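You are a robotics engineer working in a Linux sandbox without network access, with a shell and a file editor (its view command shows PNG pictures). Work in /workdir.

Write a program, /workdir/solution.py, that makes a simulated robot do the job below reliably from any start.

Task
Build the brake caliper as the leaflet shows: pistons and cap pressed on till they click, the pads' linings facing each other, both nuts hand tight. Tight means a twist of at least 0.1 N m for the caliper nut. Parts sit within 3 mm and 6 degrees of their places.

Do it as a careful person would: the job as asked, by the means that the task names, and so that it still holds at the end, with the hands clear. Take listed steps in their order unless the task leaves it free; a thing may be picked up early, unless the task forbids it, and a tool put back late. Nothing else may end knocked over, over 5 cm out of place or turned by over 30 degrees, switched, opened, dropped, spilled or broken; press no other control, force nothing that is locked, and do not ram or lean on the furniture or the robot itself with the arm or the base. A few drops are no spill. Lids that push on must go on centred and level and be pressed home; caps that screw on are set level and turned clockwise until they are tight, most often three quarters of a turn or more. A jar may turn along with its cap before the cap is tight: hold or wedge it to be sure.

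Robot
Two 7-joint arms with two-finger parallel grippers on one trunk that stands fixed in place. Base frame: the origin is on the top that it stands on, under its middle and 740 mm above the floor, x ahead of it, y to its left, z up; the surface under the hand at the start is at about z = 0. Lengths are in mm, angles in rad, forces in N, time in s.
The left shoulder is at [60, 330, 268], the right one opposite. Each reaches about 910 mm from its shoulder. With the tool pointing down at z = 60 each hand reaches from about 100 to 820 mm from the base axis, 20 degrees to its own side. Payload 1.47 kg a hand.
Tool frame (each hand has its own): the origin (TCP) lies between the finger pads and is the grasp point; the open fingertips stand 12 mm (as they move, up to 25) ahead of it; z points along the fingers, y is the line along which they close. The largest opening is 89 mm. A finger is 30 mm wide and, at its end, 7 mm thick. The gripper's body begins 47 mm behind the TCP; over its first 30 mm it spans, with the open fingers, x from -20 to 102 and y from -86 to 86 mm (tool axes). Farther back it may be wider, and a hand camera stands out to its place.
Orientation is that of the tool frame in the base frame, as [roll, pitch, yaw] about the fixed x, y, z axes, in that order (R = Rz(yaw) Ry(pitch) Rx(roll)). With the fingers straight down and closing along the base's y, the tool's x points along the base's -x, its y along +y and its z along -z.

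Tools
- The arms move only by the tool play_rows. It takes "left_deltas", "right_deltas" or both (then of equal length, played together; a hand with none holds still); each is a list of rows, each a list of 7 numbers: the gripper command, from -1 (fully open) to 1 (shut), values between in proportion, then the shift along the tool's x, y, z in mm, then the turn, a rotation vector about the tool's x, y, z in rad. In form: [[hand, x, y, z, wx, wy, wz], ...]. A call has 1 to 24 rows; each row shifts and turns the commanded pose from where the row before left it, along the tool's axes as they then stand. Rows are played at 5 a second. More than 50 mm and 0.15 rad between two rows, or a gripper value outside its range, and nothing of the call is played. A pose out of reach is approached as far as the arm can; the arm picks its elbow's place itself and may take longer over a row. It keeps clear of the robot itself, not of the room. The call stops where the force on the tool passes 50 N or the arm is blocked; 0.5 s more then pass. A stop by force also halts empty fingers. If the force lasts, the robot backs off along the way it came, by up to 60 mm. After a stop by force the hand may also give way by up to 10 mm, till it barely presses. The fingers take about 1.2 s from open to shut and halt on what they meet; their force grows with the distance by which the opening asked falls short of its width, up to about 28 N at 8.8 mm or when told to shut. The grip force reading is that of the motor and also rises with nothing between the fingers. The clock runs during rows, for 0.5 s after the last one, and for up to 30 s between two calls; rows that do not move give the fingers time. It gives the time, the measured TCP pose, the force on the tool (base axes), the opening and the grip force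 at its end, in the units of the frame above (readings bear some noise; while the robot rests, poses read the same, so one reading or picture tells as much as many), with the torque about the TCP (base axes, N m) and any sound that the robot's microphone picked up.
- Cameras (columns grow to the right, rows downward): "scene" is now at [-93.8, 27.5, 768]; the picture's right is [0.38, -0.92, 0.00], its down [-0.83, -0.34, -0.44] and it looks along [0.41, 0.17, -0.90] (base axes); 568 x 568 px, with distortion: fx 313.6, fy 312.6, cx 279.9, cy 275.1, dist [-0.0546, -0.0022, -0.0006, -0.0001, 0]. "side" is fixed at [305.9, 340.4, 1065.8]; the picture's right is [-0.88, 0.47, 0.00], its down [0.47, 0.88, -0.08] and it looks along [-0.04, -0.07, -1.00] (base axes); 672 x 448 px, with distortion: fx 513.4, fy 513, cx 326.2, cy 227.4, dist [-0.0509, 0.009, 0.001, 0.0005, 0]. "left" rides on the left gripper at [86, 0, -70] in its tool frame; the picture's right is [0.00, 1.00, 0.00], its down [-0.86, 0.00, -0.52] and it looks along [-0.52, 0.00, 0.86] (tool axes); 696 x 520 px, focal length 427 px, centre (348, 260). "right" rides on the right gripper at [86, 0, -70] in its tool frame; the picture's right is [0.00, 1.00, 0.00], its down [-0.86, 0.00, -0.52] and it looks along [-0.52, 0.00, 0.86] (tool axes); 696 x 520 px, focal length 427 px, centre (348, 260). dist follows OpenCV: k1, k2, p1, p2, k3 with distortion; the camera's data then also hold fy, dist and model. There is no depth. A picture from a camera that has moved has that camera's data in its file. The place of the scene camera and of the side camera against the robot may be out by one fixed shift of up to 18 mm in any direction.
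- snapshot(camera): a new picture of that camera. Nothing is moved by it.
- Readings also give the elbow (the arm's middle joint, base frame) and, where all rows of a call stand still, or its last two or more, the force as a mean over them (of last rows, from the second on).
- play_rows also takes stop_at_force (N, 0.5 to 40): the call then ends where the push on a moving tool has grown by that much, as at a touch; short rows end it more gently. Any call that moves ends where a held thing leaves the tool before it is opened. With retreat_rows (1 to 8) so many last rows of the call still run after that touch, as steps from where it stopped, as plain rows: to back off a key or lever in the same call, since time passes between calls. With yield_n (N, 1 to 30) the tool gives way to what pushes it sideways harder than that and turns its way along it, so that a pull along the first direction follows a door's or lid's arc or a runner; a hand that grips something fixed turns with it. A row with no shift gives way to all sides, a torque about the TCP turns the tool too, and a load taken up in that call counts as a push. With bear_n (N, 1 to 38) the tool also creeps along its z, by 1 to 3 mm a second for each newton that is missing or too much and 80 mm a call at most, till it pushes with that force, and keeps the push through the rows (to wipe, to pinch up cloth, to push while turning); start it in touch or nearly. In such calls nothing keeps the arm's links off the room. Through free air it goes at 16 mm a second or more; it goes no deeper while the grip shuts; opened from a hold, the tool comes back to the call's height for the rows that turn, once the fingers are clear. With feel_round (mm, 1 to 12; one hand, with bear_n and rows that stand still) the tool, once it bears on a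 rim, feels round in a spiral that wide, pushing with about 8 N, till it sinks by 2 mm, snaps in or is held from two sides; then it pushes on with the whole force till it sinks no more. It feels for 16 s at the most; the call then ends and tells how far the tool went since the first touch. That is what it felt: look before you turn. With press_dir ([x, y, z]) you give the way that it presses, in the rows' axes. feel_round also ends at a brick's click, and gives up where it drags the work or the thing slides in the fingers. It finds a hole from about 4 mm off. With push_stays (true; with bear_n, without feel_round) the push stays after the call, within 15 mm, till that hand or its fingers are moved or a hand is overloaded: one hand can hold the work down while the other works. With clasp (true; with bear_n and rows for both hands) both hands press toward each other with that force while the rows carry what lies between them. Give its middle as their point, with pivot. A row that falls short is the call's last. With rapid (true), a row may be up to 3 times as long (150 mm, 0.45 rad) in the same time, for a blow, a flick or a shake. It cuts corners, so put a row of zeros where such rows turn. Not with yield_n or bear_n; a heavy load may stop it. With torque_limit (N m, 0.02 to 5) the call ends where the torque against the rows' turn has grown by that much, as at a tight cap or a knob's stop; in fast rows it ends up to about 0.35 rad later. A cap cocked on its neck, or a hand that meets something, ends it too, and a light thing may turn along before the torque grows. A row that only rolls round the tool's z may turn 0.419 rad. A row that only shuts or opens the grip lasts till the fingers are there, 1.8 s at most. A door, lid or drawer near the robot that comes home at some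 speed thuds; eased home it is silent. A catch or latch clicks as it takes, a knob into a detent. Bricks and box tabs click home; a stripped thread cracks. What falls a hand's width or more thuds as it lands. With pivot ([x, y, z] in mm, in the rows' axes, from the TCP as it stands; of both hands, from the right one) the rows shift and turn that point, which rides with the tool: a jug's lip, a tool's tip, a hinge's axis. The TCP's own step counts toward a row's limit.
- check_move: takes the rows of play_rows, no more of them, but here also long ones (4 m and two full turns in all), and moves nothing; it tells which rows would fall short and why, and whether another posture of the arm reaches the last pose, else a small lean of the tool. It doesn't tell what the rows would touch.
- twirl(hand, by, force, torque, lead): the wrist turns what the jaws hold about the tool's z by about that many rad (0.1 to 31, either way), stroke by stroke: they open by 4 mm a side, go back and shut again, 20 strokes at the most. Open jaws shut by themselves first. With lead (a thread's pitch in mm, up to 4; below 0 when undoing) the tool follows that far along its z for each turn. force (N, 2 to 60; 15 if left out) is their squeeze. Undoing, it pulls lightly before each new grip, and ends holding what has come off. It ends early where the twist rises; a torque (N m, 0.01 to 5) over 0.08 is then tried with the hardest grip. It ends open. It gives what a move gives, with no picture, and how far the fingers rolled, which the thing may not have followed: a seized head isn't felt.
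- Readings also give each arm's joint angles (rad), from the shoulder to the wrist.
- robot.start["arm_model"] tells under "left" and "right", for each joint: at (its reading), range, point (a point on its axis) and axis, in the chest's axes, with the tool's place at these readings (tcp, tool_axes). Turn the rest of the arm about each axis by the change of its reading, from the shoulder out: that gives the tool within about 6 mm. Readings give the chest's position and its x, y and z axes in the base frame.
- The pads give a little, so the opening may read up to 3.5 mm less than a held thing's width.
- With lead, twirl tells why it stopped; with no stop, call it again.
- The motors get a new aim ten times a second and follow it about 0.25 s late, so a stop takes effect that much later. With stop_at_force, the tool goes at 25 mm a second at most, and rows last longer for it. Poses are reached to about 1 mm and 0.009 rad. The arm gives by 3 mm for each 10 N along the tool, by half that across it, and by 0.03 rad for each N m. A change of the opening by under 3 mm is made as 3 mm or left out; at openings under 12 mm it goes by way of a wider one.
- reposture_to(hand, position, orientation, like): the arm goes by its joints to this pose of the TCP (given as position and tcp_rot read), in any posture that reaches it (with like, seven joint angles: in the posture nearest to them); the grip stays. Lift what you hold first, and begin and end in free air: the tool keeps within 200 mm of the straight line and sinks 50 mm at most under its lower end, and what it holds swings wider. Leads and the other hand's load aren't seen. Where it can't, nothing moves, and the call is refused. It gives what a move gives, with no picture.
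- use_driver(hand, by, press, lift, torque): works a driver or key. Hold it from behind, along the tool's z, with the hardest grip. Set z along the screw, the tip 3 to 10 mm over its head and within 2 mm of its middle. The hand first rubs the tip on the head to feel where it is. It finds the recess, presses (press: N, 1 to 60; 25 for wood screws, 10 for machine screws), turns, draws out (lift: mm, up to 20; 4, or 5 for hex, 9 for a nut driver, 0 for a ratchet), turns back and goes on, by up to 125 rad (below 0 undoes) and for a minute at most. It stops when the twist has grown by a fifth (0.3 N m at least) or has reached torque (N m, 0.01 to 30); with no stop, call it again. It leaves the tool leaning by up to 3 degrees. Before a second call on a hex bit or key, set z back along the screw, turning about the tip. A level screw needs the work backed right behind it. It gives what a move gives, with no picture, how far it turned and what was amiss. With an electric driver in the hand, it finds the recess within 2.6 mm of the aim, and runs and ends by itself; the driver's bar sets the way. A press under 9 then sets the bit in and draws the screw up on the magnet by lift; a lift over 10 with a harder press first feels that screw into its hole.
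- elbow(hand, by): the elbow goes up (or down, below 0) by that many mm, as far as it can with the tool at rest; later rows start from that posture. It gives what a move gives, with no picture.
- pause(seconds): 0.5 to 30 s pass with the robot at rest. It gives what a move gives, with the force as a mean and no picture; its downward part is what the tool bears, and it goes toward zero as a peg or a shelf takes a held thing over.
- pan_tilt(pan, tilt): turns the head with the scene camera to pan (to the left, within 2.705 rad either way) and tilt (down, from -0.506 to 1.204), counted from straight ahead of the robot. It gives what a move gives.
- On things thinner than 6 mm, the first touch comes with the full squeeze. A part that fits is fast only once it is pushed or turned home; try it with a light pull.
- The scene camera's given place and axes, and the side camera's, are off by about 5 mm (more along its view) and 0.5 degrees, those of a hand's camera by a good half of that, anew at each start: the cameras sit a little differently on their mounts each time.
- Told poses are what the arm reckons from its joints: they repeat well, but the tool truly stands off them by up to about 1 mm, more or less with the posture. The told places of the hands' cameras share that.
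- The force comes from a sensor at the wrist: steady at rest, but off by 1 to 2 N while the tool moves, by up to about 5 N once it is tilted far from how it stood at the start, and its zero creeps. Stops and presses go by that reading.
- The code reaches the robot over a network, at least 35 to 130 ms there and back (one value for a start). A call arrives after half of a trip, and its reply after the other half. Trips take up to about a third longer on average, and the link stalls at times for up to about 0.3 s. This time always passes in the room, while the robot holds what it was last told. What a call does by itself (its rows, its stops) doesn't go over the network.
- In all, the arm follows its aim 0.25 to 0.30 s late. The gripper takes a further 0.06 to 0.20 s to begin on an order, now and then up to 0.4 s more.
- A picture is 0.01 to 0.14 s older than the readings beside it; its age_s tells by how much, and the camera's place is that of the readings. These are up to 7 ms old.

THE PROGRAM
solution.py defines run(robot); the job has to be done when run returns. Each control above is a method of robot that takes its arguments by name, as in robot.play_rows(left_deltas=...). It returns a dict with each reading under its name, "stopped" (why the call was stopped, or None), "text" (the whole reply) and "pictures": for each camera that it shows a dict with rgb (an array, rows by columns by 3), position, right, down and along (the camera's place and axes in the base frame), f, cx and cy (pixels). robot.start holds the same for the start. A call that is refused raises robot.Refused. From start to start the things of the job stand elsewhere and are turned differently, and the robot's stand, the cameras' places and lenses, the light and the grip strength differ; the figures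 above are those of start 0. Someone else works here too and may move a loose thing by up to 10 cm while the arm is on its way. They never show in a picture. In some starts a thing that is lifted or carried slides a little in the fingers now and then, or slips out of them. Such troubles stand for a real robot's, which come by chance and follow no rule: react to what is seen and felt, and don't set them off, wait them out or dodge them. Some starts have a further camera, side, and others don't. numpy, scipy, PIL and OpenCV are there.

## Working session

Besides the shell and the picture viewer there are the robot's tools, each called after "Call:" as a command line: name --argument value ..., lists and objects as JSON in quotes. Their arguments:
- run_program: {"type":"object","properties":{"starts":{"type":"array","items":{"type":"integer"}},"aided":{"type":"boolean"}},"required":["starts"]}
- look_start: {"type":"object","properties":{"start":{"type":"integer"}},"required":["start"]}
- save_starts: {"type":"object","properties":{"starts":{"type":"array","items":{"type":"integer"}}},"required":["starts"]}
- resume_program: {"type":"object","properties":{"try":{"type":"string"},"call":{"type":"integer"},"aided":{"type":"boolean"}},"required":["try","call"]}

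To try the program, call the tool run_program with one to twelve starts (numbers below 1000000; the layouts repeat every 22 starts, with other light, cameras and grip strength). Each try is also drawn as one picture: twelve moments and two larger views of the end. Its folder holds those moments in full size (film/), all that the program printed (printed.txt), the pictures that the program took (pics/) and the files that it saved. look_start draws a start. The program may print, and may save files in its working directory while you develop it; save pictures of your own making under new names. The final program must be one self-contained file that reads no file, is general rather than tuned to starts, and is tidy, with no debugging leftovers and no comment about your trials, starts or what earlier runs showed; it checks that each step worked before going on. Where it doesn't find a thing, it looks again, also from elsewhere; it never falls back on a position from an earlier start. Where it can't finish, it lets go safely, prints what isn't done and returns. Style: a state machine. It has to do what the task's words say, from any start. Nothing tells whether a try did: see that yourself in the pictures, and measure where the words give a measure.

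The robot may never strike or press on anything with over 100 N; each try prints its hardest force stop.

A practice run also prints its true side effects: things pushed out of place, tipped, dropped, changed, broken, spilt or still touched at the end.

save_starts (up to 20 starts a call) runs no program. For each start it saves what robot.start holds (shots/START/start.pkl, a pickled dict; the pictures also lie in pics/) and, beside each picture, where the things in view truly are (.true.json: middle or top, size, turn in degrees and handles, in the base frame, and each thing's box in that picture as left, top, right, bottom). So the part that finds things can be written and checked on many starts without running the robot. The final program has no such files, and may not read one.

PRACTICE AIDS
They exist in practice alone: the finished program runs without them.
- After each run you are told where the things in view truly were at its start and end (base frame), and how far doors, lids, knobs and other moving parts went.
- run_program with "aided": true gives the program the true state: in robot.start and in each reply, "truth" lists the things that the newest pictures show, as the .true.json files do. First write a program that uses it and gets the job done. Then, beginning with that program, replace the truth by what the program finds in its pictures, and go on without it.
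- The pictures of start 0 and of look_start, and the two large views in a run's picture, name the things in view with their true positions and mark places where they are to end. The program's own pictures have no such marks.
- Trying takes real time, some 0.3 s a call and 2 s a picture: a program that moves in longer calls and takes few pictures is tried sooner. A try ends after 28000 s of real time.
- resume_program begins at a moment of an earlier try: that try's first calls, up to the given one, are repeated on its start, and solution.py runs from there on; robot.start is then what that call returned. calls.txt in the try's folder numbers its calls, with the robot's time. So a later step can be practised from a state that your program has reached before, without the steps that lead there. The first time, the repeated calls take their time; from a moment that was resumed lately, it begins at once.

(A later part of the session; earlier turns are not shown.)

```bash
cd /workdir; wc -l dev/src/*.py; cat dev/src/k_job.py
```

```text
  195 dev/src/a_geom.py
  150 dev/src/b_shapes.py
  186 dev/src/c_vision.py
  145 dev/src/e_kin.py
   51 dev/src/f_camera.py
  303 dev/src/g_arm.py
  140 dev/src/h_find.py
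  211 dev/src/j_plan.py
  349 dev/src/k_job.py
 1730 total


# --------------------------------------------------------------------------- the job

@dataclass(eq=False)
class Step:
    """A part's seat in the body's frame; it engages `entry` mm above it, and is let go `let_go` mm above it."""

    kind: Kind
    seat: np.ndarray
    entry: float
    let_go: float
    most_lean: float
    part: Thing = None
    lift: float = 0.0
    layovers: int = 0
    fast: bool = False
    done: bool = False


def leaflet_steps():
    return [*(Step(PISTON, shift(*bore, 38), 18, 11, 30) for bore in BORES),
            *(Step(PIN, shift(*hole, 38), 18, 0, 50) for hole in PIN_HOLES),
            Step(LOWER_PAD, shift(0, 2, 60), 23, 0, 20),
            Step(UPPER_PAD, shift(0, 2, 69), 9, 0, 20),
            Step(HALF, shift(z=TOWER_TOP), STUD_TOP - TOWER_TOP, 0, 20),
            *(Step(NUT, shift(*stud, TOWER_TOP + 22), 14, 8, 30) for stud in STUDS),
            Step(CAP, shift(z=TOWER_TOP + 28.5), 7.5, 3, 30)]


MOST_SETBACKS, MOST_LAYOVERS = 7, 6
THREAD_PITCH, HAND_TIGHT, STROKES = 1.25, 0.2, (2.4, 1.2, 0.5, 0)
PRESS_FORCES = (12, 22, 30, 38, 38, 38)
FEELING_OFFSETS = np.vstack([np.zeros((2, 2)), circle(1.5, corners=6), circle(3, corners=8)])


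class Job:
    """The state machine: each state is a method that returns the next one."""

    def __init__(self, robot):
        self.rig = Rig(robot)
        self.room = self.rig.room
        self.mishaps = (Setback, robot.Refused)
        self.steps = leaflet_steps()
        self.scenery, self.duds = [], []
        self.body = self.part = self.plan = None
        self.setbacks = 0

    def run(self):
        state = self.scan_room
        while state:
            try:
                state = state()
            except self.mishaps as mishap:
                state = self.retry(mishap, self.recover)

    def retry(self, reason, state=None):
        print("Setback:", reason)
        self.setbacks += 1
        return (state or self.choose) if self.setbacks <= MOST_SETBACKS + 2 else self.finish

    @property
    def step(self):
        return next((step for step in self.steps if not step.done), None)

    @property
    def fitted(self):
        return [step.part for step in self.steps if step.part]

    def all_but(self, part):
        return [thing for thing in self.room.things if thing is not part]

    # ---- looking

    def views_of(self, target, distance):
        arm, postures = viewpoint_pair(self.rig.arms, target, distance, self.setbacks)
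        return [arm.look_from(posture) for posture in postures]

    def overviews(self):
        """Views of the whole table; after a setback they are taken from other places."""
        views = []
        for y in (-305, -80, 400, 160):
            arm = self.rig.arms[y < 0]
            for share in (1, 0.5, 0):
                ahead, aside, swivel = share * np.sin(np.array([1.1, 2.0, -2.0]) * self.setbacks) * (70, 50, 0.25)
                eye = shift(215 + abs(ahead), y + aside, 335) @ turn(Z * swivel) @ turn(Y * (0.36 + abs(ahead) / 335))
                posture, _ = arm.posture_for([eye @ DOWN @ shift(*-NOMINAL_MOUNT[:3, 3])])
                if posture is not None:
                    views.append(arm.look_from(posture))
                    break
        return views

    def take_stock(self, views, kind, count):
        """Adds the likeliest things of a kind to the room; places where a close look found nothing count less."""
        def merit(thing):
            return thing.score - 0.15 * sum(dud.kind is kind and norm(dud.centre - thing.centre) < 8 for dud in self.duds)

        chosen = []

        def consider(found):
            chosen[:] = distinct(sorted([*chosen, *found], key=merit, reverse=True))[:count]

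        if kind is PIN:
            consider(rated(views, PIN, board.pose @ shift(*socket, BOARD_TOP), [board])
                     for board in self.room.all(PAD_BOARD) for socket in SOCKETS)
        for ways in (kind.upright, kind.fallen):
            if ways and count and (kind is NUT or sum(merit(thing) > SURE for thing in chosen) < count):
                for view in views:
                    consider(recognised(view, kind, ways, self.room, self.room.things, places=count + 1 + 2 * self.setbacks))
        self.room.things += chosen
        return chosen

    def move_body(self, pose):
        self.body.pose = pose
        for step in self.steps:
            if step.part:
                step.part.pose = pose @ step.seat

    def refit_body(self, views, turns=(0,)):
        share = max(likeness(view, BODY_SHAPE, self.body.pose, self.fitted)[1] for view in views)
        if share < 0.25:
            return
        found = []
        for angle in turns:
            poses = [self.body.pose @ turn(Z * (angle + more)) for more in (0, 0.02, -0.02)]
            pose = search(views[0], BODY_SHAPE, poses, 6, self.fitted)[0][1]
            pose = fit(views, BODY_SHAPE, pose, [5, 5, 0.5, 0.003, 0.003, 0.05], others=self.fitted)
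            found.append(rated(views, BODY, pose, self.fitted))
        best = max(found, key=lambda thing: thing.score)
        if best.score < DOUBTFUL * np.sqrt(share):
            raise Setback("the body is not where it was")
        self.move_body(best.pose)

    # ---- handling

    def release(self, arm, play):
        arm.load = None
        arm.open_to(GRIPS[self.part.kind].width + play)
        arm.rise(HOVER)

    def put(self, place):
        arm, part = self.plan.arm, self.part
        arm.reach(descent(place @ inverse(self.plan.grasp)))
        arm.look()
        arm.glide(shift(z=22) @ place @ inverse(arm.grasp))
        arm.lower_load(place[2, 3], 1, part.kind is PIN)
        part.pose = place
        self.release(arm, self.plan.opening - GRIPS[part.kind].width - 2)

    def poise(self, height, gap, strokes=(0,)):
        """Brings an upright hand over the seat; gives the arm and the pose with its fingertips so high above it."""
        def spot():
            return apply(self.body.pose @ self.step.seat, height * Z)

        planned = spot()
        arm, way = upright_way(self.rig.arms, planned, gap + 1, strokes)
        arm.open_to(gap)
        arm.reach(way)
        self.refit_body([arm.look()])
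        return arm, shift(*spot() - planned) @ way[1]

    # ---- states

    def scan_room(self):
        for arm in sorted(self.rig.arms, key=lambda arm: -arm.effort(arm.posture, arm.parked) * self.setbacks):
            arm.park()
        self.rig.call("pan_tilt", pan=0.15, tilt=1.1)
        picture = self.rig.robot.snapshot(camera="scene")["pictures"]["scene"]
        view = View(picture, frame(np.transpose([picture[key] for key in ("right", "down", "along")]), picture["position"]))
        self.scenery = recognised(view, LEAFLET, LEAFLET.upright, self.room, [], BACK_OF_TABLE, 2)[:1] + cloth_in(view)
        return self.survey

    def survey(self):
        views = self.overviews()
        known, self.room.things = self.room.things, list(self.scenery)
        for leaflet in self.room.all(LEAFLET):
            leaflet.pose = leaflet_near(views, leaflet.pose)
        bodies = self.take_stock(views, CLOSED_BODY if any(part.kind is HALF for part in self.fitted) else BODY, 1)
        if not bodies or bodies[0].score < DOUBTFUL:
            self.room.things = known
            raise Setback("the body is not to be seen")
        self.body = self.body or bodies[0]
        twins = [bodies[0].pose @ turn(Z * angle) for angle in (0, PI)]
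        self.move_body(max(twins, key=lambda pose: pose[:3, 0] @ self.body.pose[:3, 0]))
        self.room.things[-1:] = [self.body, *self.fitted]
        for board in self.take_stock(views, PAD_BOARD, 1):
            self.room.back, self.room.right = board.centre[0] + 405, min(board.centre[1] - 905, -480)
        self.take_stock(views, PARTS_BOARD, 1)
        for kind in (*FLAT_PARTS, PISTON, PIN, CAP, NUT):
            wanted = sum(step.kind is kind for step in self.steps)
            self.take_stock(views, kind, wanted - sum(thing.kind is kind for thing in self.fitted))
        return self.inspect_body

    def inspect_body(self):
        self.refit_body(self.views_of(self.body.centre, 220), (0,) if self.fitted else (0, PI))
        return self.choose

    def choose(self):
        step = self.step
        if step is None:
            return self.finish
        if step.part is None:
            return self.inspect
        return self.check if step.fast else {PISTON: self.press, CAP: self.press, NUT: self.screw}.get(step.kind, self.check)

    def inspect(self):
        kind = self.step.kind
        loose = [thing for thing in self.room.all(kind) if thing not in self.fitted]
        if not loose:
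            raise Setback(f"no {kind.name} is to be seen")
        self.part = part = max(loose, key=lambda thing: (thing.centre[2] > DECK - 10, 0.2 * thing.pose[2, 2] + thing.score))
        views, others = self.views_of(part.centre, 160 + part.shape.radius / 2), self.all_but(part)
        poses = [(view, search(view, part.shape, [part.pose], 5, others)[0][1]) for view in views]
        for view in views:
            nearby = recognised(view, kind, kind.upright + kind.fallen, self.room, others, part.centre[:2] + [[-25], [25]], 2)
            poses += [(view, thing.pose) for thing in nearby[:3]]
        found = pinned_down(views, kind, poses, others)
        if found.score < SURE - 0.02 * self.setbacks:
            self.duds.append(part)
            raise Setback(f"the {kind.name} is not where it was")
        part.pose, part.score = found.pose, found.score
        if part.pose[2, 2] > 0.997 and kind not in (PIN, HALF):
            level = nudged(part.pose, np.r_[0, 0, 0, rotvec(aligning(part.pose[:3, 2], Z))])
            part.pose = fit(views, part.shape, level, [2, 2, 2, 1e-4, 1e-4, 0.1], FINE, others)
        return self.pick

    def pick(self):
        part, grip, others = self.part, GRIPS[self.part.kind], self.all_but(self.part)
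        self.plan = plan = direct_plan(self.rig, part, self.step, self.body) or layover_plan(self.rig, part)
        arm = plan.arm
        arm.open_to(plan.opening)
        arm.reach(descent(part.pose @ inverse(plan.grasp)))
        view = arm.look()
        pose = search(view, part.shape, [part.pose], 3, others)[0][1]
        pose = fit([view], part.shape, pose, [2, 2, 0.05, 1e-4, 1e-4, 0.02], FINE, others)
        if rated([view], part.kind, pose, others).score < DOUBTFUL:
            raise Setback(f"the {part.kind.name} is not where it was")
        part.pose = pose
        tool = pose @ inverse(plan.grasp)
        arm.glide(shift(z=25) @ tool)
        if arm.move(tool, 3, stop_at_force=5) and arm.pose[2, 3] > tool[2, 3] + 1.5:
            raise Setback(f"the fingers met something by the {part.kind.name}")
        arm.open_to(grip.squeezed_to)
        if abs(arm.gap - grip.width) > 5:
            self.duds.append(part)
            raise Setback(f"the fingers missed the {part.kind.name}")
        arm.load, arm.grasp = part, plan.grasp.copy()
        arm.grasp[[0, 2], 3] = (inverse(arm.pose) @ pose)[[0, 2], 3]
        arm.rise(HOVER)
        return self.insert if plan.layover is None else self.set_down

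    def set_down(self):
        self.put(self.plan.layover)
        self.step.layovers += 1
        return self.inspect if self.step.layovers <= MOST_LAYOVERS else self.finish

    def insert(self):
        arm, step, part = self.plan.arm, self.step, self.part
        _, seat, way = approach(arm, self.plan.grasp, part, step, self.body)
        if seat is None:
            raise Setback(f"the {part.kind.name} cannot be brought to its seat")
        arm.reach(way)
        for _ in range(3):
            for lift in (12, 4):
                self.refit_body([arm.look()])
                arm.glide(shift(z=step.entry + lift) @ self.body.pose @ seat @ inverse(arm.grasp))
            left = arm.lower_load((self.body.pose @ seat)[2, 3] + step.let_go, 2.5 * (part.kind is not PISTON), True)
            if left < SEATED:
                step.part, step.lift, part.pose = part, step.let_go, self.body.pose @ step.seat
                self.release(arm, 8)
                return self.choose
            arm.rise(step.entry + 20 - step.let_go - left)
        raise Setback(f"the {part.kind.name} does not go into its seat")

    def press(self):
        step = self.step
        arm, home = self.poise(step.kind.shape.corners[:, 2].max(), 0)
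        arm.glide(shift(z=step.entry + 4) @ home)
        free_force = arm.read("force")
        if not arm.move(shift(z=-4) @ home, 1.5, stop_at_force=4) or arm.pose[2, 3] > home[2, 3] + 7:
            self.release(arm, 0)
            return self.check
        for force in PRESS_FORCES:
            step.fast = "heard" in self.rig.reading or "heard" in arm.play(arm.still(6), bear_n=force)
            if step.fast:
                break
            give = (arm.read("force") - free_force) * [GIVE, GIVE, 0] @ arm.pose[:3, :3]
            arm.play([[arm.command, *give, 0, 0, 0]], bear_n=force)
        arm.aim = arm.pose
        arm.rise(HOVER)
        return self.check

    def screw(self):
        step, grip = self.step, GRIPS[NUT]
        arm, home = self.poise(grip.point[2] - grip.inset, grip.width + 12, STROKES)
        arm.glide(shift(z=25) @ home)
        if not arm.move(shift(z=min(step.lift, step.let_go)) @ home, 3, stop_at_force=4):
            for _ in range(5):
                stop = arm.call("twirl", hand=arm.name, by=12, force=20, torque=HAND_TIGHT, lead=THREAD_PITCH)["stopped"]
                if stop:
                    step.fast = "rose to the torque" in stop
                    break
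        arm.aim = arm.pose
        self.release(arm, 12)
        return self.check

    def check(self):
        step, part = self.step, self.step.part
        views = self.views_of(part.centre, 170)
        self.refit_body(views)
        found = pinned_down(views, step.kind, [(view, shift(z=lift) @ part.pose) for view in views for lift in (0, 8)], self.all_but(part))
        *aside, step.lift = found.centre - part.centre
        tilt = angle_between(found.pose[:3, 2], Z)
        if found.score < DOUBTFUL:
            step.part, step.fast = None, False
            raise Setback(f"the {part.kind.name} is not in its seat")
        if norm(np.array(aside)) > 3.5 or tilt > 0.14 or step.lift > step.let_go + 3:
            step.part, step.fast, part.pose = None, False, found.pose
            return self.retry(f"the {part.kind.name} sits wrongly")
        if part.kind in (PISTON, NUT, CAP) and (step.lift > 2.5 or not step.fast):
            step.fast = False
            return self.retry(f"the {part.kind.name} is not fast")
        step.done, self.setbacks = True, 0
        return self.choose

    def recover(self):
        for arm in self.rig.arms:
            arm.withdraw()
            if arm.load:
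                self.put(arm.load.pose)
        return self.scan_room if self.setbacks <= MOST_SETBACKS else self.finish

    def finish(self):
        for arm in self.rig.arms:
            try:
                if arm.load:
                    arm.aim = arm.pose
                    arm.lower_load(0, 0, False)
                    arm.load = None
                arm.withdraw()
                arm.park()
            except self.mishaps as mishap:
                print("Setback:", mishap)
        undone = [step.kind.name for step in self.steps if not step.done]
        print("Not done: " + ", ".join(undone) if undone else "The caliper is built.")


def run(robot):
    Job(robot).run()
```

```bash
cd /workdir; cat dev/src/g_arm.py
```

```text
# --------------------------------------------------------------------------- moving the arms

SEATED = 2.3


class Setback(Exception):
    """A step did not work; it may be tried again."""


class Room:
    """What the arms have to keep clear of: the things on the table, the walls and the shelf overhead."""

    def __init__(self):
        unseen = Shape([Layer(rectangle(130, 700, -700, 700), 0, 150), Layer(rectangle(400, 700, -200, 700), 0, 255)], 100)
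        self.things = [Thing(Kind("unseen table", unseen, any_colour, 0, []), np.eye(4))]
        self.back, self.right = 635.0, -480.0

    def clearance(self, balls, ignored=()):
        centres, radii = balls[..., :3], balls[..., 3]
        x, y, z = np.moveaxis(centres, -1, 0)
        gaps = np.minimum.reduce([z, self.back - x, y - self.right, np.maximum(self.back - 270 - x, 710 - z)]) - radii
        for thing in self.things:
            near = norm(centres - thing.centre) - thing.shape.radius - radii < 50
            if thing not in ignored and near.any():
                gaps[near] = np.minimum(gaps[near], thing.distance(centres[near]) - radii[near])
        return gaps.min(-1)

    def admits(self, tool, gaps, ignored):
        """Whether a hand can come straight down to the pose and work there with these openings."""
        for gap in gaps:
            for balls, margin in zip(hand_balls(gap), (6.0, 0.3)):
                origins = tool[:3, 3] + np.outer((0, 8, 18, 30), Z)
                if self.clearance(placed_balls(tool[None, :3, :3], origins, balls), ignored).min() < margin:
                    return False
        return True

    def all(self, *kinds):
        return [thing for thing in self.things if thing.kind in kinds]

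    def floor(self, kind, point):
        """The height at which a thing of the kind is likely to rest at a point: on the table, a board or its rails."""
        if kind.wobble < 0.01:
            return 0.0
        boards = self.all(PAD_BOARD, PARTS_BOARD, BODY)
        around = np.c_[circle(15, point[:2]), np.full(48, 15)]
        if kind in FLAT_PARTS and any(board.distance(around).min() < 0 for board in boards):
            return 2 * BOARD_TOP
        return BOARD_TOP * any(board.distance([*point[:2], 4]) < 0 for board in boards)


class Rig:
    """The robot with its newest readings."""

    def __init__(self, robot):
        self.robot, self.reading, self.room = robot, robot.start, Room()
        self.chance = np.random.default_rng(0)
        self.arms = [Arm(self, name) for name in ("left", "right")]

    def call(self, control, **arguments):
        self.reading = getattr(self.robot, control)(**arguments)
        return self.reading


class Arm(Chain):
    EFFORT = np.array([1.0, 1.0, 0.8, 0.8, 0.6, 0.6, 0.3])
    PARKED = {"left": (-2.2, -0.1, 0, 2.1, 0, 1.14, 0), "right": (0.05, -0.6, 0, 2.2, 0, 1.54, 0)}

    def __init__(self, rig, name):
        super().__init__(rig.reading["arm_model"][name], rig.reading["chest position"])
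        self.rig, self.room, self.name = rig, rig.room, name
        self.aim, self.command = self.pose, -1.0
        self.load = self.grasp = None
        self.refused = []
        self.parked = np.array(self.PARKED[name], float)
        self.mount = camera_mount(rig.reading["pictures"][name])

    @property
    def other(self):
        return next(arm for arm in self.rig.arms if arm is not self)

    def read(self, quantity):
        return np.array(self.rig.reading[f"{self.name}_{quantity}"], float)

    @property
    def pose(self):
        return frame(Rotation.from_euler("xyz", self.read("tcp_rot")).as_matrix(), self.read("position"))

    @property
    def posture(self):
        return self.read("joint angles")

    @property
    def gap(self):
        return float(np.clip(self.read("finger_gap"), 0, WIDEST))

    def spare(self, postures, other_posture, gap, hand_margin=15.0):
        """By how many mm each posture keeps all safety distances."""
        postures, fingers = np.atleast_2d(postures), finger_balls(gap)
        if self.load:
            fingers += [(*point, 3) for point in apply(self.grasp, self.load.shape.points[::15])]
        *links, bulky, fingers = self.balls(postures, hand_balls(gap)[0], np.array(fingers))
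        hand, inner = np.hstack([bulky, fingers]), np.hstack(links[:3])
        foreign = np.hstack(self.other.balls(other_posture, hand_balls(WIDEST)[0], np.array(finger_balls(0) + finger_balls(WIDEST))))
        return np.min([gap_between(links[3], np.hstack(links[:2])) * 3 - 140,
                       gap_between(links[4], inner) - 34,
                       gap_between(np.hstack([links[5], hand]), inner) - 25,
                       gap_between(bulky, np.hstack(links[3:5])) * 2 - 30,
                       gap_between(np.hstack([*links[2:], hand]), foreign) - 28,
                       gap_between(np.hstack(links[2:]), HEAD_BALLS) - 30,
                       gap_between(hand, HEAD_BALLS) - 8,
                       self.room.clearance(np.hstack(links[1:]), [self.load]) - 22,
                       self.room.clearance(hand, [self.load]) - hand_margin,
                       self.headroom(postures).min(1) * 200 - 10,
                       *(self.effort(postures, posture) * 60 - 24 for posture in self.refused)], axis=0)

    def effort(self, a, b):
        return norm((a - b) * self.EFFORT)

    def posture_for(self, poses, gap=WIDEST, start=None):
        """The best posture at the first pose from which the tool can go on through the others, and its cost."""
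        first = postures = self.postures_for(poses[0])
        spare = np.full(len(first), 25.0)
        for index, pose in enumerate(poses):
            if len(first) == 0:
                break
            postures, miss = self.follow(postures, pose)
            spare = np.minimum(spare, self.spare(postures, self.other.parked, gap, -100 if index else 15))
            kept = (spare > 0) & (miss < 1)
            first, postures, spare = first[kept], postures[kept], spare[kept]
        if len(first) == 0:
            return None, np.inf
        costs = self.effort(first, self.posture if start is None else start) + self.effort(first, postures)
        costs += np.interp(spare, (0, 8, 25), (6, 0.7, 0)) + 2 * (first[:, 5] < 0)
        return first[costs.argmin()], costs.min()

    def route_to(self, goal):
        """Postures that lead clear of everything to the goal: two random trees grow till they meet."""
        ends, chance = np.array([self.posture, goal]), self.rig.chance
        cramped = self.spare(ends, self.other.posture, self.gap) - 2

        def advance(a, b):
            line = np.linspace(a, b, int(np.abs(b - a).max() / 0.035) + 2)
            from_ends = 40 * np.abs(line[:, None] - ends).max(2)
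            spare = self.spare(line, self.other.posture, self.gap, 15 + from_ends.min(1, initial=25))
            clear = spare > (cramped + from_ends).min(1, initial=3)
            return clear.all(), b if clear.all() else line[int(clear.argmin() * 0.8)]

        def grow(tree, target):
            branch = tree[self.effort(np.array([path[-1] for path in tree]), target).argmin()]
            arrived, end = advance(branch[-1], target)
            tree.append([*branch, end])
            return arrived

        def divided(path, longest):
            return [posture for a, b in zip(path, path[1:]) for posture in np.linspace(a, b, int(self.effort(a, b) / longest) + 2)[1:]]

        def shortened(path):
            kept, path = path[:1], divided(path, 0.3)
            while path:
                farthest = next((i for i in range(len(path) - 1, 0, -1) if advance(kept[-1], path[i])[0]), 0)
                kept, path = [*kept, path[farthest]], path[farthest + 1:]
            return kept

        def nearly_straight(a, b):
            middle = (a + b) / 2
            bulge = self.tool(middle) - (self.tool(a) + self.tool(b)) / 2
            return [b] if norm(bulge[:3, 3]) < 15 else nearly_straight(a, middle) + nearly_straight(middle, b)

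        trees = [[[end]] for end in ends]
        for attempt in range(2000):
            one, other = trees[::1 if attempt % 2 else -1]
            spread = min(0.04 * attempt, 1.2) * chance.uniform(0.2, 1)
            target = ends[0] + (ends[1] - ends[0]) * chance.random() + chance.normal(0, spread, 7)
            grow(one, np.clip(target, self.low, self.high))
            if grow(other, one[-1][-1]):
                path = divided(shortened(shortened(trees[1][-1] + trees[0][-1][-2::-1])[::-1]), 0.9)
                return [posture for a, b in zip([ends[0], *path], path) for posture in nearly_straight(a, b)]
        raise Setback(f"no clear way for the {self.name} arm")

    def call(self, control, **arguments):
        reply = self.rig.call(control, **arguments)
        if self.load and ("left the tool" in (reply["stopped"] or "") or self.gap < 3):
            name, self.load = self.load.kind.name, None
            raise Setback(f"the {name} slipped out of the fingers")
        return reply

    def swing(self, posture):
        """Goes straight to a nearby posture; a step that the robot refuses is made in halves."""
        pose = self.tool(posture)
        try:
            reply = self.call("reposture_to", hand=self.name, position=pose[:3, 3].tolist(), like=posture.tolist(),
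                              orientation=Rotation.from_matrix(pose[:3, :3]).as_euler("xyz").tolist())
        except self.rig.robot.Refused:
            if self.effort(self.posture, posture) < 0.2:
                self.refused.append(posture)
                raise
            halfway = (self.posture + posture) / 2
            self.swing(halfway)
            if self.effort(self.posture, halfway) > 0.5 * self.effort(halfway, posture):
                raise
            return self.swing(posture)
        self.aim = pose
        if reply["stopped"]:
            raise Setback(reply["stopped"])

    def travel(self, goal):
        for posture in self.route_to(goal):
            self.swing(posture)

    def park(self):
        if self.effort(self.posture, self.parked) > 0.2:
            self.travel(self.parked)

    def reach(self, poses):
        """Brings the tool to the first pose, in a posture from which it can go on through the others."""
        posture, _ = self.posture_for(poses, self.gap)
        if posture is None:
            raise Setback(f"out of the {self.name} arm's reach")
        self.other.park()
        self.travel(posture)

    def rows_to(self, pose, step):
        change = difference(inverse(self.aim) @ pose, np.eye(4))
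        count = int(max(norm(change[:3]) / step, norm(change[3:]) / 0.12)) + 1
        return [[self.command, *turn(-change[3:] * i / count)[:3, :3] @ change[:3] / count, *change[3:] / count]
                for i in range(count)]

    def play(self, rows, **options):
        for first in range(0, len(rows), 24):
            part = np.array(rows[first:first + 24], float).tolist()
            reply = self.call("play_rows", **{f"{self.name}_deltas": part}, **options)
            if reply["stopped"]:
                break
        return reply

    def move(self, pose, step, **options):
        """Moves the tool straight to the pose and tells whether it was stopped on the way."""
        stopped = self.play(self.rows_to(pose, step), **options)["stopped"]
        off = norm(difference(self.pose, pose) * [1, 1, 1, 100, 100, 100])
        self.aim = self.pose if stopped or off > 2 else pose
        return bool(stopped)

    def glide(self, pose, step=10.0):
        """Moves the tool straight to the pose through what should be free air."""
        if self.move(pose, step):
            raise Setback(self.rig.reading["stopped"])

    def rise(self, height):
        self.glide(shift(z=height) @ self.aim)

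    def lower_load(self, height, beyond, feeling):
        """Lowers the held part to a height, or so far beyond till it touches; on a rim it may feel for the way in.

        Gives the distance that is left.
        """
        def left():
            return (self.pose @ self.grasp)[2, 3] - height

        before = np.inf
        while 1.0 < left() < before - 1.5:
            before = left()
            self.move(shift(z=-before - beyond) @ self.aim, 1.2, stop_at_force=4)
            if left() < SEATED:
                break
            if feeling:
                self.play(self.still(10), bear_n=8, feel_round=5, press_dir=(-self.pose[2, :3]).tolist())
                self.aim = self.pose
        return left()

    def withdraw(self):
        """Lifts the hand clear of the things on the table, and opens it if it is empty."""
        self.aim = self.pose
        if not self.load and self.command > -1:
            self.open_to(self.gap + 6)
        if self.pose[2, 3] < 160:
            self.move(shift(z=min(170 - self.pose[2, 3], 50)) @ self.aim, 8)

    def still(self, count=1):
        return [[self.command, 0, 0, 0, 0, 0, 0]] * count

    def open_to(self, gap):
        self.command = float(np.clip(1 - 2 * gap / WIDEST, -1, 1))
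        return self.play(self.still())

    def look(self):
        self.call("pause", seconds=0.5)
        picture = self.rig.robot.snapshot(camera=self.name)["pictures"][self.name]
        view = View(picture, self.pose @ self.mount)
        for finger in finger_corners(self.gap):
            view.blank(apply(self.pose, finger))
        if self.load:
            self.grasp = grasp_seen(View(picture, self.mount), self.load.shape, self.grasp)
            view.blank(apply(self.pose @ self.grasp, self.load.shape.corners))
        return view

    def look_from(self, posture):
        self.other.park()
        self.travel(posture)
        if not self.load and self.command > -1:
            self.open_to(WIDEST)
        return self.look()
```

```bash
cd /workdir; cat dev/src/j_plan.py dev/src/h_find.py
```

```text
# --------------------------------------------------------------------------- choosing views, grasps and places

@dataclass
class Grip:
    """Where the jaws take a part, and how far behind their tips that point lies.

    `faces` are the turns about its z at which it offers that width, `twins` those that leave it looking the same.
    Where room is short the jaws may take it `spare` mm higher up.
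    """

    point: tuple
    width: float
    inset: float
    faces: range
    twins: range
    spare: float = 0.0
    squeezed_to: float = 0.0


ANY_TURN, HALF_TURN, NO_TURN = range(0, 360, 15), range(0, 360, 180), range(1)
GRIPS = {PISTON: Grip((0, 0, 16), 32, 6, ANY_TURN, ANY_TURN, spare=3),
         PIN: Grip((0, 0, 38), 6.8, 8, ANY_TURN, ANY_TURN),
         LOWER_PAD: Grip((0, -7.4, 2), 37, 2, HALF_TURN, NO_TURN),
         UPPER_PAD: Grip((0, -7.4, 7), 37, 5.5, HALF_TURN, NO_TURN),
         HALF: Grip((0, 0, 12), 56, 8, HALF_TURN, HALF_TURN, spare=7),
         NUT: Grip((0, 0, 7), 13, 4.8, range(0, 360, 60), ANY_TURN),
         CAP: Grip((0, 0, 8), 12.2, 5, ANY_TURN, ANY_TURN, squeezed_to=9.0)}
LEANS = np.radians((0, 10, -10, 20, -20, 30, -30, 45, -45))
HOVER = 50.0


@dataclass
class Plan:
    """How a part is taken: `grasp` is its pose in the tool frame, `layover` a stop on the table if it needs one."""

    arm: Arm
    posture: np.ndarray
    grasp: np.ndarray
    opening: float
    layover: np.ndarray = None


def cost_of(option):
    return option[0]


def lean_of(tool):
    return angle_between(tool[:3, 2], -Z)


def descent(tool, height=HOVER):
    return [shift(z=height) @ tool, tool]


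def viewpoint(target, bearing, distance, lean):
    """The tool pose at which the hand camera looks at the target from that distance."""
    return shift(*target) @ turn(Z * bearing) @ turn(Y * lean) @ DOWN @ shift(*-apply(NOMINAL_MOUNT, distance * Z))


def viewpoint_pair(arms, target, distance, variant=0):
    """An arm and two of its postures that show the target from different sides."""
    best = np.inf, None, None
    for farther, arm, lean in itertools.product((0, 50, 110), arms, (0.0, 0.3, 0.75)):
        if best[0] < 2.5 + farther / 25 + 3 * lean:
            continue
        for bearing in np.arange(8) * PI / 4 + 0.3 * variant:
            first, second = (viewpoint(target, bearing + side * 0.6, distance + farther, lean) for side in SIDES)
            posture, cost = arm.posture_for([first])
            if cost < best[0]:
                following, more = arm.posture_for([second], start=posture)
                cost += more + farther / 25 + 3 * lean + 2 * np.cos(bearing - 2.4 * variant) * (variant > 0)
                best = min(best, (cost, arm, [posture, following]), key=cost_of)
    if best[1] is None:
        raise Setback("no way to look at it")
    return best[1:]


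def holds(part):
    """Tool poses at which the jaws would hold the part as it lies, each with a penalty for a makeshift hold."""
    grip, axis = GRIPS[part.kind], part.pose[:3, 2]
    across, stances = unit(np.cross(axis, Z)), []
    if abs(axis[2]) > 0.6:
        stances += [(-axis * np.sign(axis[2]), part.pose[:3, :3] @ turn(Z * angle)[:3, 1], raised)
                    for angle in np.radians(grip.faces) for raised in {0, grip.spare}]
    if abs(axis[2]) < 0.95 and part.kind not in FLAT_PARTS:
        stances += [(-Z, across * side, 0) for side in SIDES]
    if abs(axis[2]) < 0.3 and part.kind in (NUT, CAP):
        stances += [(-Z, np.cross(across, Z) * side, raised) for side in SIDES for raised in (0, 7)]
    sideways = 0 if part.kind in FLAT_PARTS else 11
    skews = (0, 20, -20) if part.kind is NUT else (0,)
    for (down, closing, raised), lean, skew in itertools.product(stances, LEANS, skews):
        jaws = frame(np.c_[np.cross(closing, down), closing, down], apply(part.pose, grip.point) - raised * down)
        jaws = jaws @ turn(Z * np.radians(skew)) @ turn(Y * lean)
        low_corner = np.clip(-40 * jaws[2, 0], -sideways, sideways)
        for offset in {low_corner, sideways, -sideways}:
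            penalty = raised + 15 * (offset != low_corner) + 2 * abs(skew)
            yield penalty, jaws @ shift(-offset, 0, grip.inset - finger_length(grip.width))


def pinches_flange(part, grasp):
    x, y, z = np.abs(apply(grasp, part.shape.points)).T
    return part.kind is NUT and ((x < 14.6) & (y > 7.7) & (z < finger_length(GRIPS[NUT].width) - 1.3)).any()


def pickups(rig, part, options):
    """Those of the holds that an arm can take the part with: (cost, plan) pairs, the cheapest first."""
    grip, found = GRIPS[part.kind], []
    for penalty, hold in options:
        for shallower, play in itertools.product((0, 0.3, 0.7), (16, 8)):
            tool, opening = shift(z=shallower * grip.inset) @ hold, grip.width + play
            if rig.room.admits(tool, (grip.width, opening), [part]):
                break
        else:
            continue
        for arm in rig.arms:
            posture, cost = arm.posture_for(descent(tool), opening + 1)
            if posture is not None:
                cost += 16 / play + 6 * shallower + penalty / 10
                found.append((cost, Plan(arm, posture, inverse(tool) @ part.pose, opening)))
    return sorted(found, key=cost_of)


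def approach(arm, grasp, part, step, body, start=None):
    """How the arm best brings a part so held to its seat: the cost, the seat's twin, and the tool's way."""
    grip, best = GRIPS[part.kind], (np.inf, None, None)
    for angle in np.radians(grip.twins):
        seat = step.seat @ turn(Z * angle)
        tool = body.pose @ shift(z=step.let_go) @ seat @ inverse(grasp)
        way = descent(tool, step.entry - step.let_go + HOVER)
        if arm.room.admits(tool, (grip.width, grip.width + 10), [part]):
            outlook = abs(tool[:3, 0] @ body.pose[:3, 0]) * (part.kind is PIN)
            best = min(best, (arm.posture_for(way, grip.width + 10, start)[1] + outlook, seat, way), key=cost_of)
    return best


def direct_plan(rig, part, step, body):
    """A grasp with which one arm can take the part and also seat it; the more upright the hand, the better."""
    options, best = [], (np.inf, None)
    for penalty, tool in holds(part):
        lean = 5 * round(np.degrees(lean_of(step.seat @ inverse(part.pose) @ tool)) / 5)
        if lean <= step.most_lean and not pinches_flange(part, inverse(tool) @ part.pose):
            options.append((penalty + lean, tool))
    for penalty, alike in itertools.groupby(sorted(options, key=cost_of), key=cost_of):
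        if best[0] > 6 + penalty / 10:
            for cost, plan in pickups(rig, part, alike)[:8]:
                cost += approach(plan.arm, plan.grasp, part, step, body, plan.posture)[0]
                best = min(best, (cost, plan), key=cost_of)
    return best[1]


def upright_way(arms, point, gap, strokes):
    """An arm and its way down that puts the fingertips on the point, with room to roll by the first stroke that fits."""
    for stroke in strokes:
        options = []
        for arm, bearing in itertools.product(arms, np.arange(12) * PI / 6):
            tool = shift(*point) @ turn(Z * bearing) @ DOWN @ shift(z=-finger_length(gap))
            rolls = [tool @ turn(Z * stroke * share) for share in (0.25, 0.5, -0.25, -0.5) if stroke]
            options.append((arm.posture_for(descent(tool) + rolls, gap)[1], arm, descent(tool) + rolls))
        cost, arm, way = min(options, key=cost_of)
        if cost < np.inf:
            return arm, way
    raise Setback("neither hand can stand upright there")


def free_spots(room, part):
    """Level, empty places where the part could be set down, the handiest first."""
    spots = []
    for place in itertools.product(range(180, 381, 20), range(-460, 500, 20)):
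        ring = np.vstack([circle(part.shape.radius * size + more, place, 16) for size, more in ((0.4, 0), (1, 0), (1, 8), (1, 16))])
        floors = {room.floor(NUT, point) for point in ring[-16::2]}
        if len(floors) == 1 and room.clearance(np.c_[ring, np.tile((min(floors) + 5, 0), (len(ring), 1))], [part]) > 4.5:
            spots.append(np.array([*place, min(floors)]))
    spots.sort(key=lambda spot: norm(spot[:2] - (290, part.centre[1] / 3)))
    kept = []
    for spot in spots:
        if all(norm(spot - other) > 45 for other in [*kept, part.centre]):
            kept.append(spot)
    return kept[:12]


def place_for(arm, grasp, part, lying, spots, start=None):
    """A pose at one of the spots, tilted like `lying`, in which the arm can leave a part so held."""
    gaps = GRIPS[part.kind].width + np.array([0, 14])
    for spot in spots:
        places = [shift(*spot) @ turn(Z * bearing) @ resting(part.shape, frame(lying[:3, :3])) for bearing in np.arange(12) * PI / 6]
        tools = [place @ inverse(grasp) for place in places]
        costs = [arm.posture_for(descent(tool), gaps[1], start)[1] if arm.room.admits(tool, gaps, [part]) else np.inf for tool in tools]
        if min(costs) < np.inf:
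            return places[np.argmin(costs)]
    return None


def layover_plan(rig, part):
    """A grasp and a place on the table where the part can be left more upright, or at least within better reach."""
    grip, spots, options = GRIPS[part.kind], free_spots(rig.room, part), []
    gaps, tilt = (grip.width, grip.width + 14), angle_between(part.pose[:3, 2], Z)
    for cost, plan in pickups(rig, part, holds(part)):
        options.append((cost + 40, plan, part.pose))
        for pitch in [aligning(plan.grasp[:3, 2], -Z), *(turn(Y * angle) for angle in np.radians(range(-75, 76, 5)))]:
            lying = resting(part.shape, frame((DOWN @ pitch @ plan.grasp)[:3, :3]))
            left_over = angle_between(lying[:3, 2], Z)
            tool = shift(-300) @ lying @ inverse(plan.grasp)
            if left_over < max(tilt - 0.8, 0.01) and not pinches_flange(part, plan.grasp) and rig.room.admits(tool, gaps, [part]):
                options.append((cost + 15 * left_over + 2 * lean_of(tool), plan, lying))
    for _, plan, lying in sorted(options, key=cost_of)[:60]:
        place = place_for(plan.arm, plan.grasp, part, lying, spots, plan.posture)
        if place is not None:
            return replace(plan, layover=place)
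    raise Setback(f"no way to take the {part.kind.name}")


# --------------------------------------------------------------------------- finding things

TABLE = np.array([(70, -540), (500, 620)], float)
BACK_OF_TABLE = np.array([(380, -250), (680, 550)], float)
SURE, DOUBTFUL = 0.58, 0.45
MOUNTS = np.array([(60, 330), (60, -330), (0, 0)])
FINE = (4, 2.5, 1.5)


def slack_of(kind, height):
    return [10, 10, height, kind.wobble, kind.wobble, 0.2]


def along_sight(view, shape, pose, rise):
    """The pose raised without changing its place in the view."""
    sight = view.eye - apply(pose, shape.centre)
    return shift(*sight * rise / sight[2]) @ pose


def colour_share(view, thing, others):
    """What share of the thing's image has its colour. A pin that stands among other things mirrors theirs."""
    if thing.kind is PIN and abs(thing.pose[2, 2]) > 0.7 and others:
        return 1.0
    rim = cv2.convexHull(np.float32(drawn_edges(view, thing.shape, thing.pose, others)[1]))[:, 0]
    middle = (rim.min(0) + rim.max(0)) / 2
    inner, outer = (sample(view.smooth, np.vstack([middle + (rim - middle) * size for size in sizes]))
                    for sizes in ((0.25, 0.5, 0.75), (1.7, 2.2)))
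    return thing.kind.colour(inner, outer).mean()


def rated(views, kind, pose, others=()):
    """The thing at that pose, with a score for how much the views look like it."""
    thing = Thing(kind, pose)
    scores, shares = np.array([likeness(view, kind.shape, pose, others) for view in views]).T
    if shares.max() > 0:
        scores *= [0.4 + 0.6 * colour_share(view, thing, others) if share else 0 for view, share in zip(views, shares)]
        thing.score = float(np.average(scores, weights=shares) * np.sqrt(shares.max()))
    return thing


def is_free(things, view, kind, point):
    """Whether a thing of the kind could lie at the point and be seen there."""
    if norm(MOUNTS - point[:2]).min() < 70:
        return False
    sight = point + unit(view.eye - point) * np.r_[0, Shape.RAY_STEPS][:, None]
    for thing in things:
        if thing.kind is PAD_BOARD and kind is not PARTS_BOARD:
            taken = norm(apply(inverse(thing.pose), point)[:2] - SOCKETS).min() < 13
        else:
            taken = thing.kind is not PARTS_BOARD and min(thing.distance(sight).min(), norm(thing.centre - point) - 8) < 5
        if taken:
            return False
    return True


def sightings(view, kind, ways, room, things, area=TABLE):
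    """Rough poses at which a view may show a thing of the kind that is none of the known things, the best first."""
    shape = kind.shape
    seen = view.on_plane(np.array([(0, 0), (1, 0), (0, 0.7), (1, 0.7), (0.5, 1)]) * view.size, 0)[:, :2]
    low, high = np.maximum(seen.min(0), area[0]), np.minimum(seen.max(0), area[1])
    if (high <= low).any():
        return []
    plan = view.from_above(low - 2 * shape.radius, high + 2 * shape.radius,
                           min(view.scale_at([*(low + high) / 2, 0]), 30 / shape.radius, 2.0))
    for thing in things:
        if thing.kind not in (PAD_BOARD, PARTS_BOARD, LEAFLET):
            for layer in thing.shape.layers:
                plan.blank(apply(thing.pose, layer.corners))
    tiles = np.ceil((high - low) / (0.35 * view.eye[2] * max(1, shape.radius / np.ptp(shape.corners[:, 2])))).astype(int)
    found = []
    for tile in np.ndindex(*tiles):
        place = low + (high - low) * np.add(tile, 0.5) / tiles
        poses = [shift(*place, room.floor(kind, place)) @ way for way in ways]
        found += search(plan, shape, poses, 0.55 * ((high - low) / tiles).max())[:12]
    found.sort(key=lambda entry: -entry[0])
    return (pose for _, pose in found if is_free(things, view, kind, apply(pose, shape.centre)))


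def recognised(view, kind, ways, room, things, area=TABLE, places=3):
    """The likeliest sightings in a view, fitted and rated."""
    groups = {}
    for pose in sightings(view, kind, ways, room, things, area):
        place = next((key for key in groups if norm(key - pose[:3, 3]) < kind.shape.radius), tuple(pose[:3, 3]))
        if place in groups or len(groups) < places:
            groups.setdefault(place, []).append(pose)
    found = []
    for pose in (pose for group in groups.values() for pose in group[:3]):
        rise = room.floor(kind, apply(pose, kind.shape.centre)) - apply(pose, kind.shape.corners)[:, 2].min()
        pose = along_sight(view, kind.shape, pose, rise)
        centre = apply(pose, kind.shape.centre)
        reach = max(4.0, kind.shape.radius * view.scale_at(centre) / 14)
        for start in (pose, shift(*centre) @ turn(PI * Z) @ shift(*-centre) @ pose):
            found.append(rated([view], kind, fit([view], kind.shape, start, slack_of(kind, 4 if kind is HALF else 0.1), (reach, 0.7 * reach, *FINE[1:]))))
    return sorted(found, key=lambda thing: -thing.score)


def distinct(things):
    """The things without those that take the place of an earlier one."""
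    kept = []
    for thing in things:
        if all(norm(thing.centre - other.centre) > 1.4 * thing.shape.radius for other in kept):
            kept.append(thing)
    return kept


def pinned_down(views, kind, poses, others=()):
    """The best that can be made of some rough poses with views from different sides."""
    found = []
    for view, pose in poses:
        heights = [along_sight(view, kind.shape, pose, rise) for rise in np.arange(-12, 12.5, 1.5)]
        pose = max(heights, key=lambda option: sum(likeness(v, kind.shape, option, others)[0] for v in views))
        found.append(rated(views, kind, fit(views, kind.shape, pose, slack_of(kind, 3), (6, *FINE), others), others))
    return max(found, key=lambda thing: thing.score, default=None)


def leaflet_near(views, pose):
    """The leaflet's pose in the hand cameras' views, from the rough one that the scene camera gives."""
    def score(option):
        return rated(views, LEAFLET, option).score

    options = [nudged(pose, np.array([x, y, 0, 0, 0, angle]))
               for x, y, angle in itertools.product(range(-60, 25, 3), (-15, 0, 15), (-0.04, -0.02, 0, 0.02, 0.04))]
    return max((fit(views, LEAFLET_SHAPE, option, slack_of(LEAFLET, 0.1), (10, 6, 4, 2))
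                for option in sorted(options, key=score)[-6:]), key=score)


def cloth_in(view):
    """A heap for the cloth that the scene camera shows, if there is any."""
    mask = cv2.morphologyEx(ORANGE(view.smooth, None).astype(np.uint8), cv2.MORPH_CLOSE, np.ones((3, 3)))
    mask = cv2.morphologyEx(mask, cv2.MORPH_OPEN, np.ones((9, 9)))
    heaps = []
    for contour in cv2.findContours(mask, cv2.RETR_EXTERNAL, cv2.CHAIN_APPROX_SIMPLE)[0]:
        outline = hull(view.on_plane(contour[:, 0], 15)[:, :2])
        middle = outline.mean(0)
        if ConvexHull(outline).volume > 15000 and middle[0] > 400 and np.ptp(outline, axis=0).max() < 600:
            layers = [Layer((outline - middle) * size, 0, top, edges="t") for size, top in ((0.85, 30), (0.65, 110))]
            heaps.append(Thing(Kind("cloth", Shape(layers, 20), ORANGE, 0, []), shift(*middle)))
    return heaps
```

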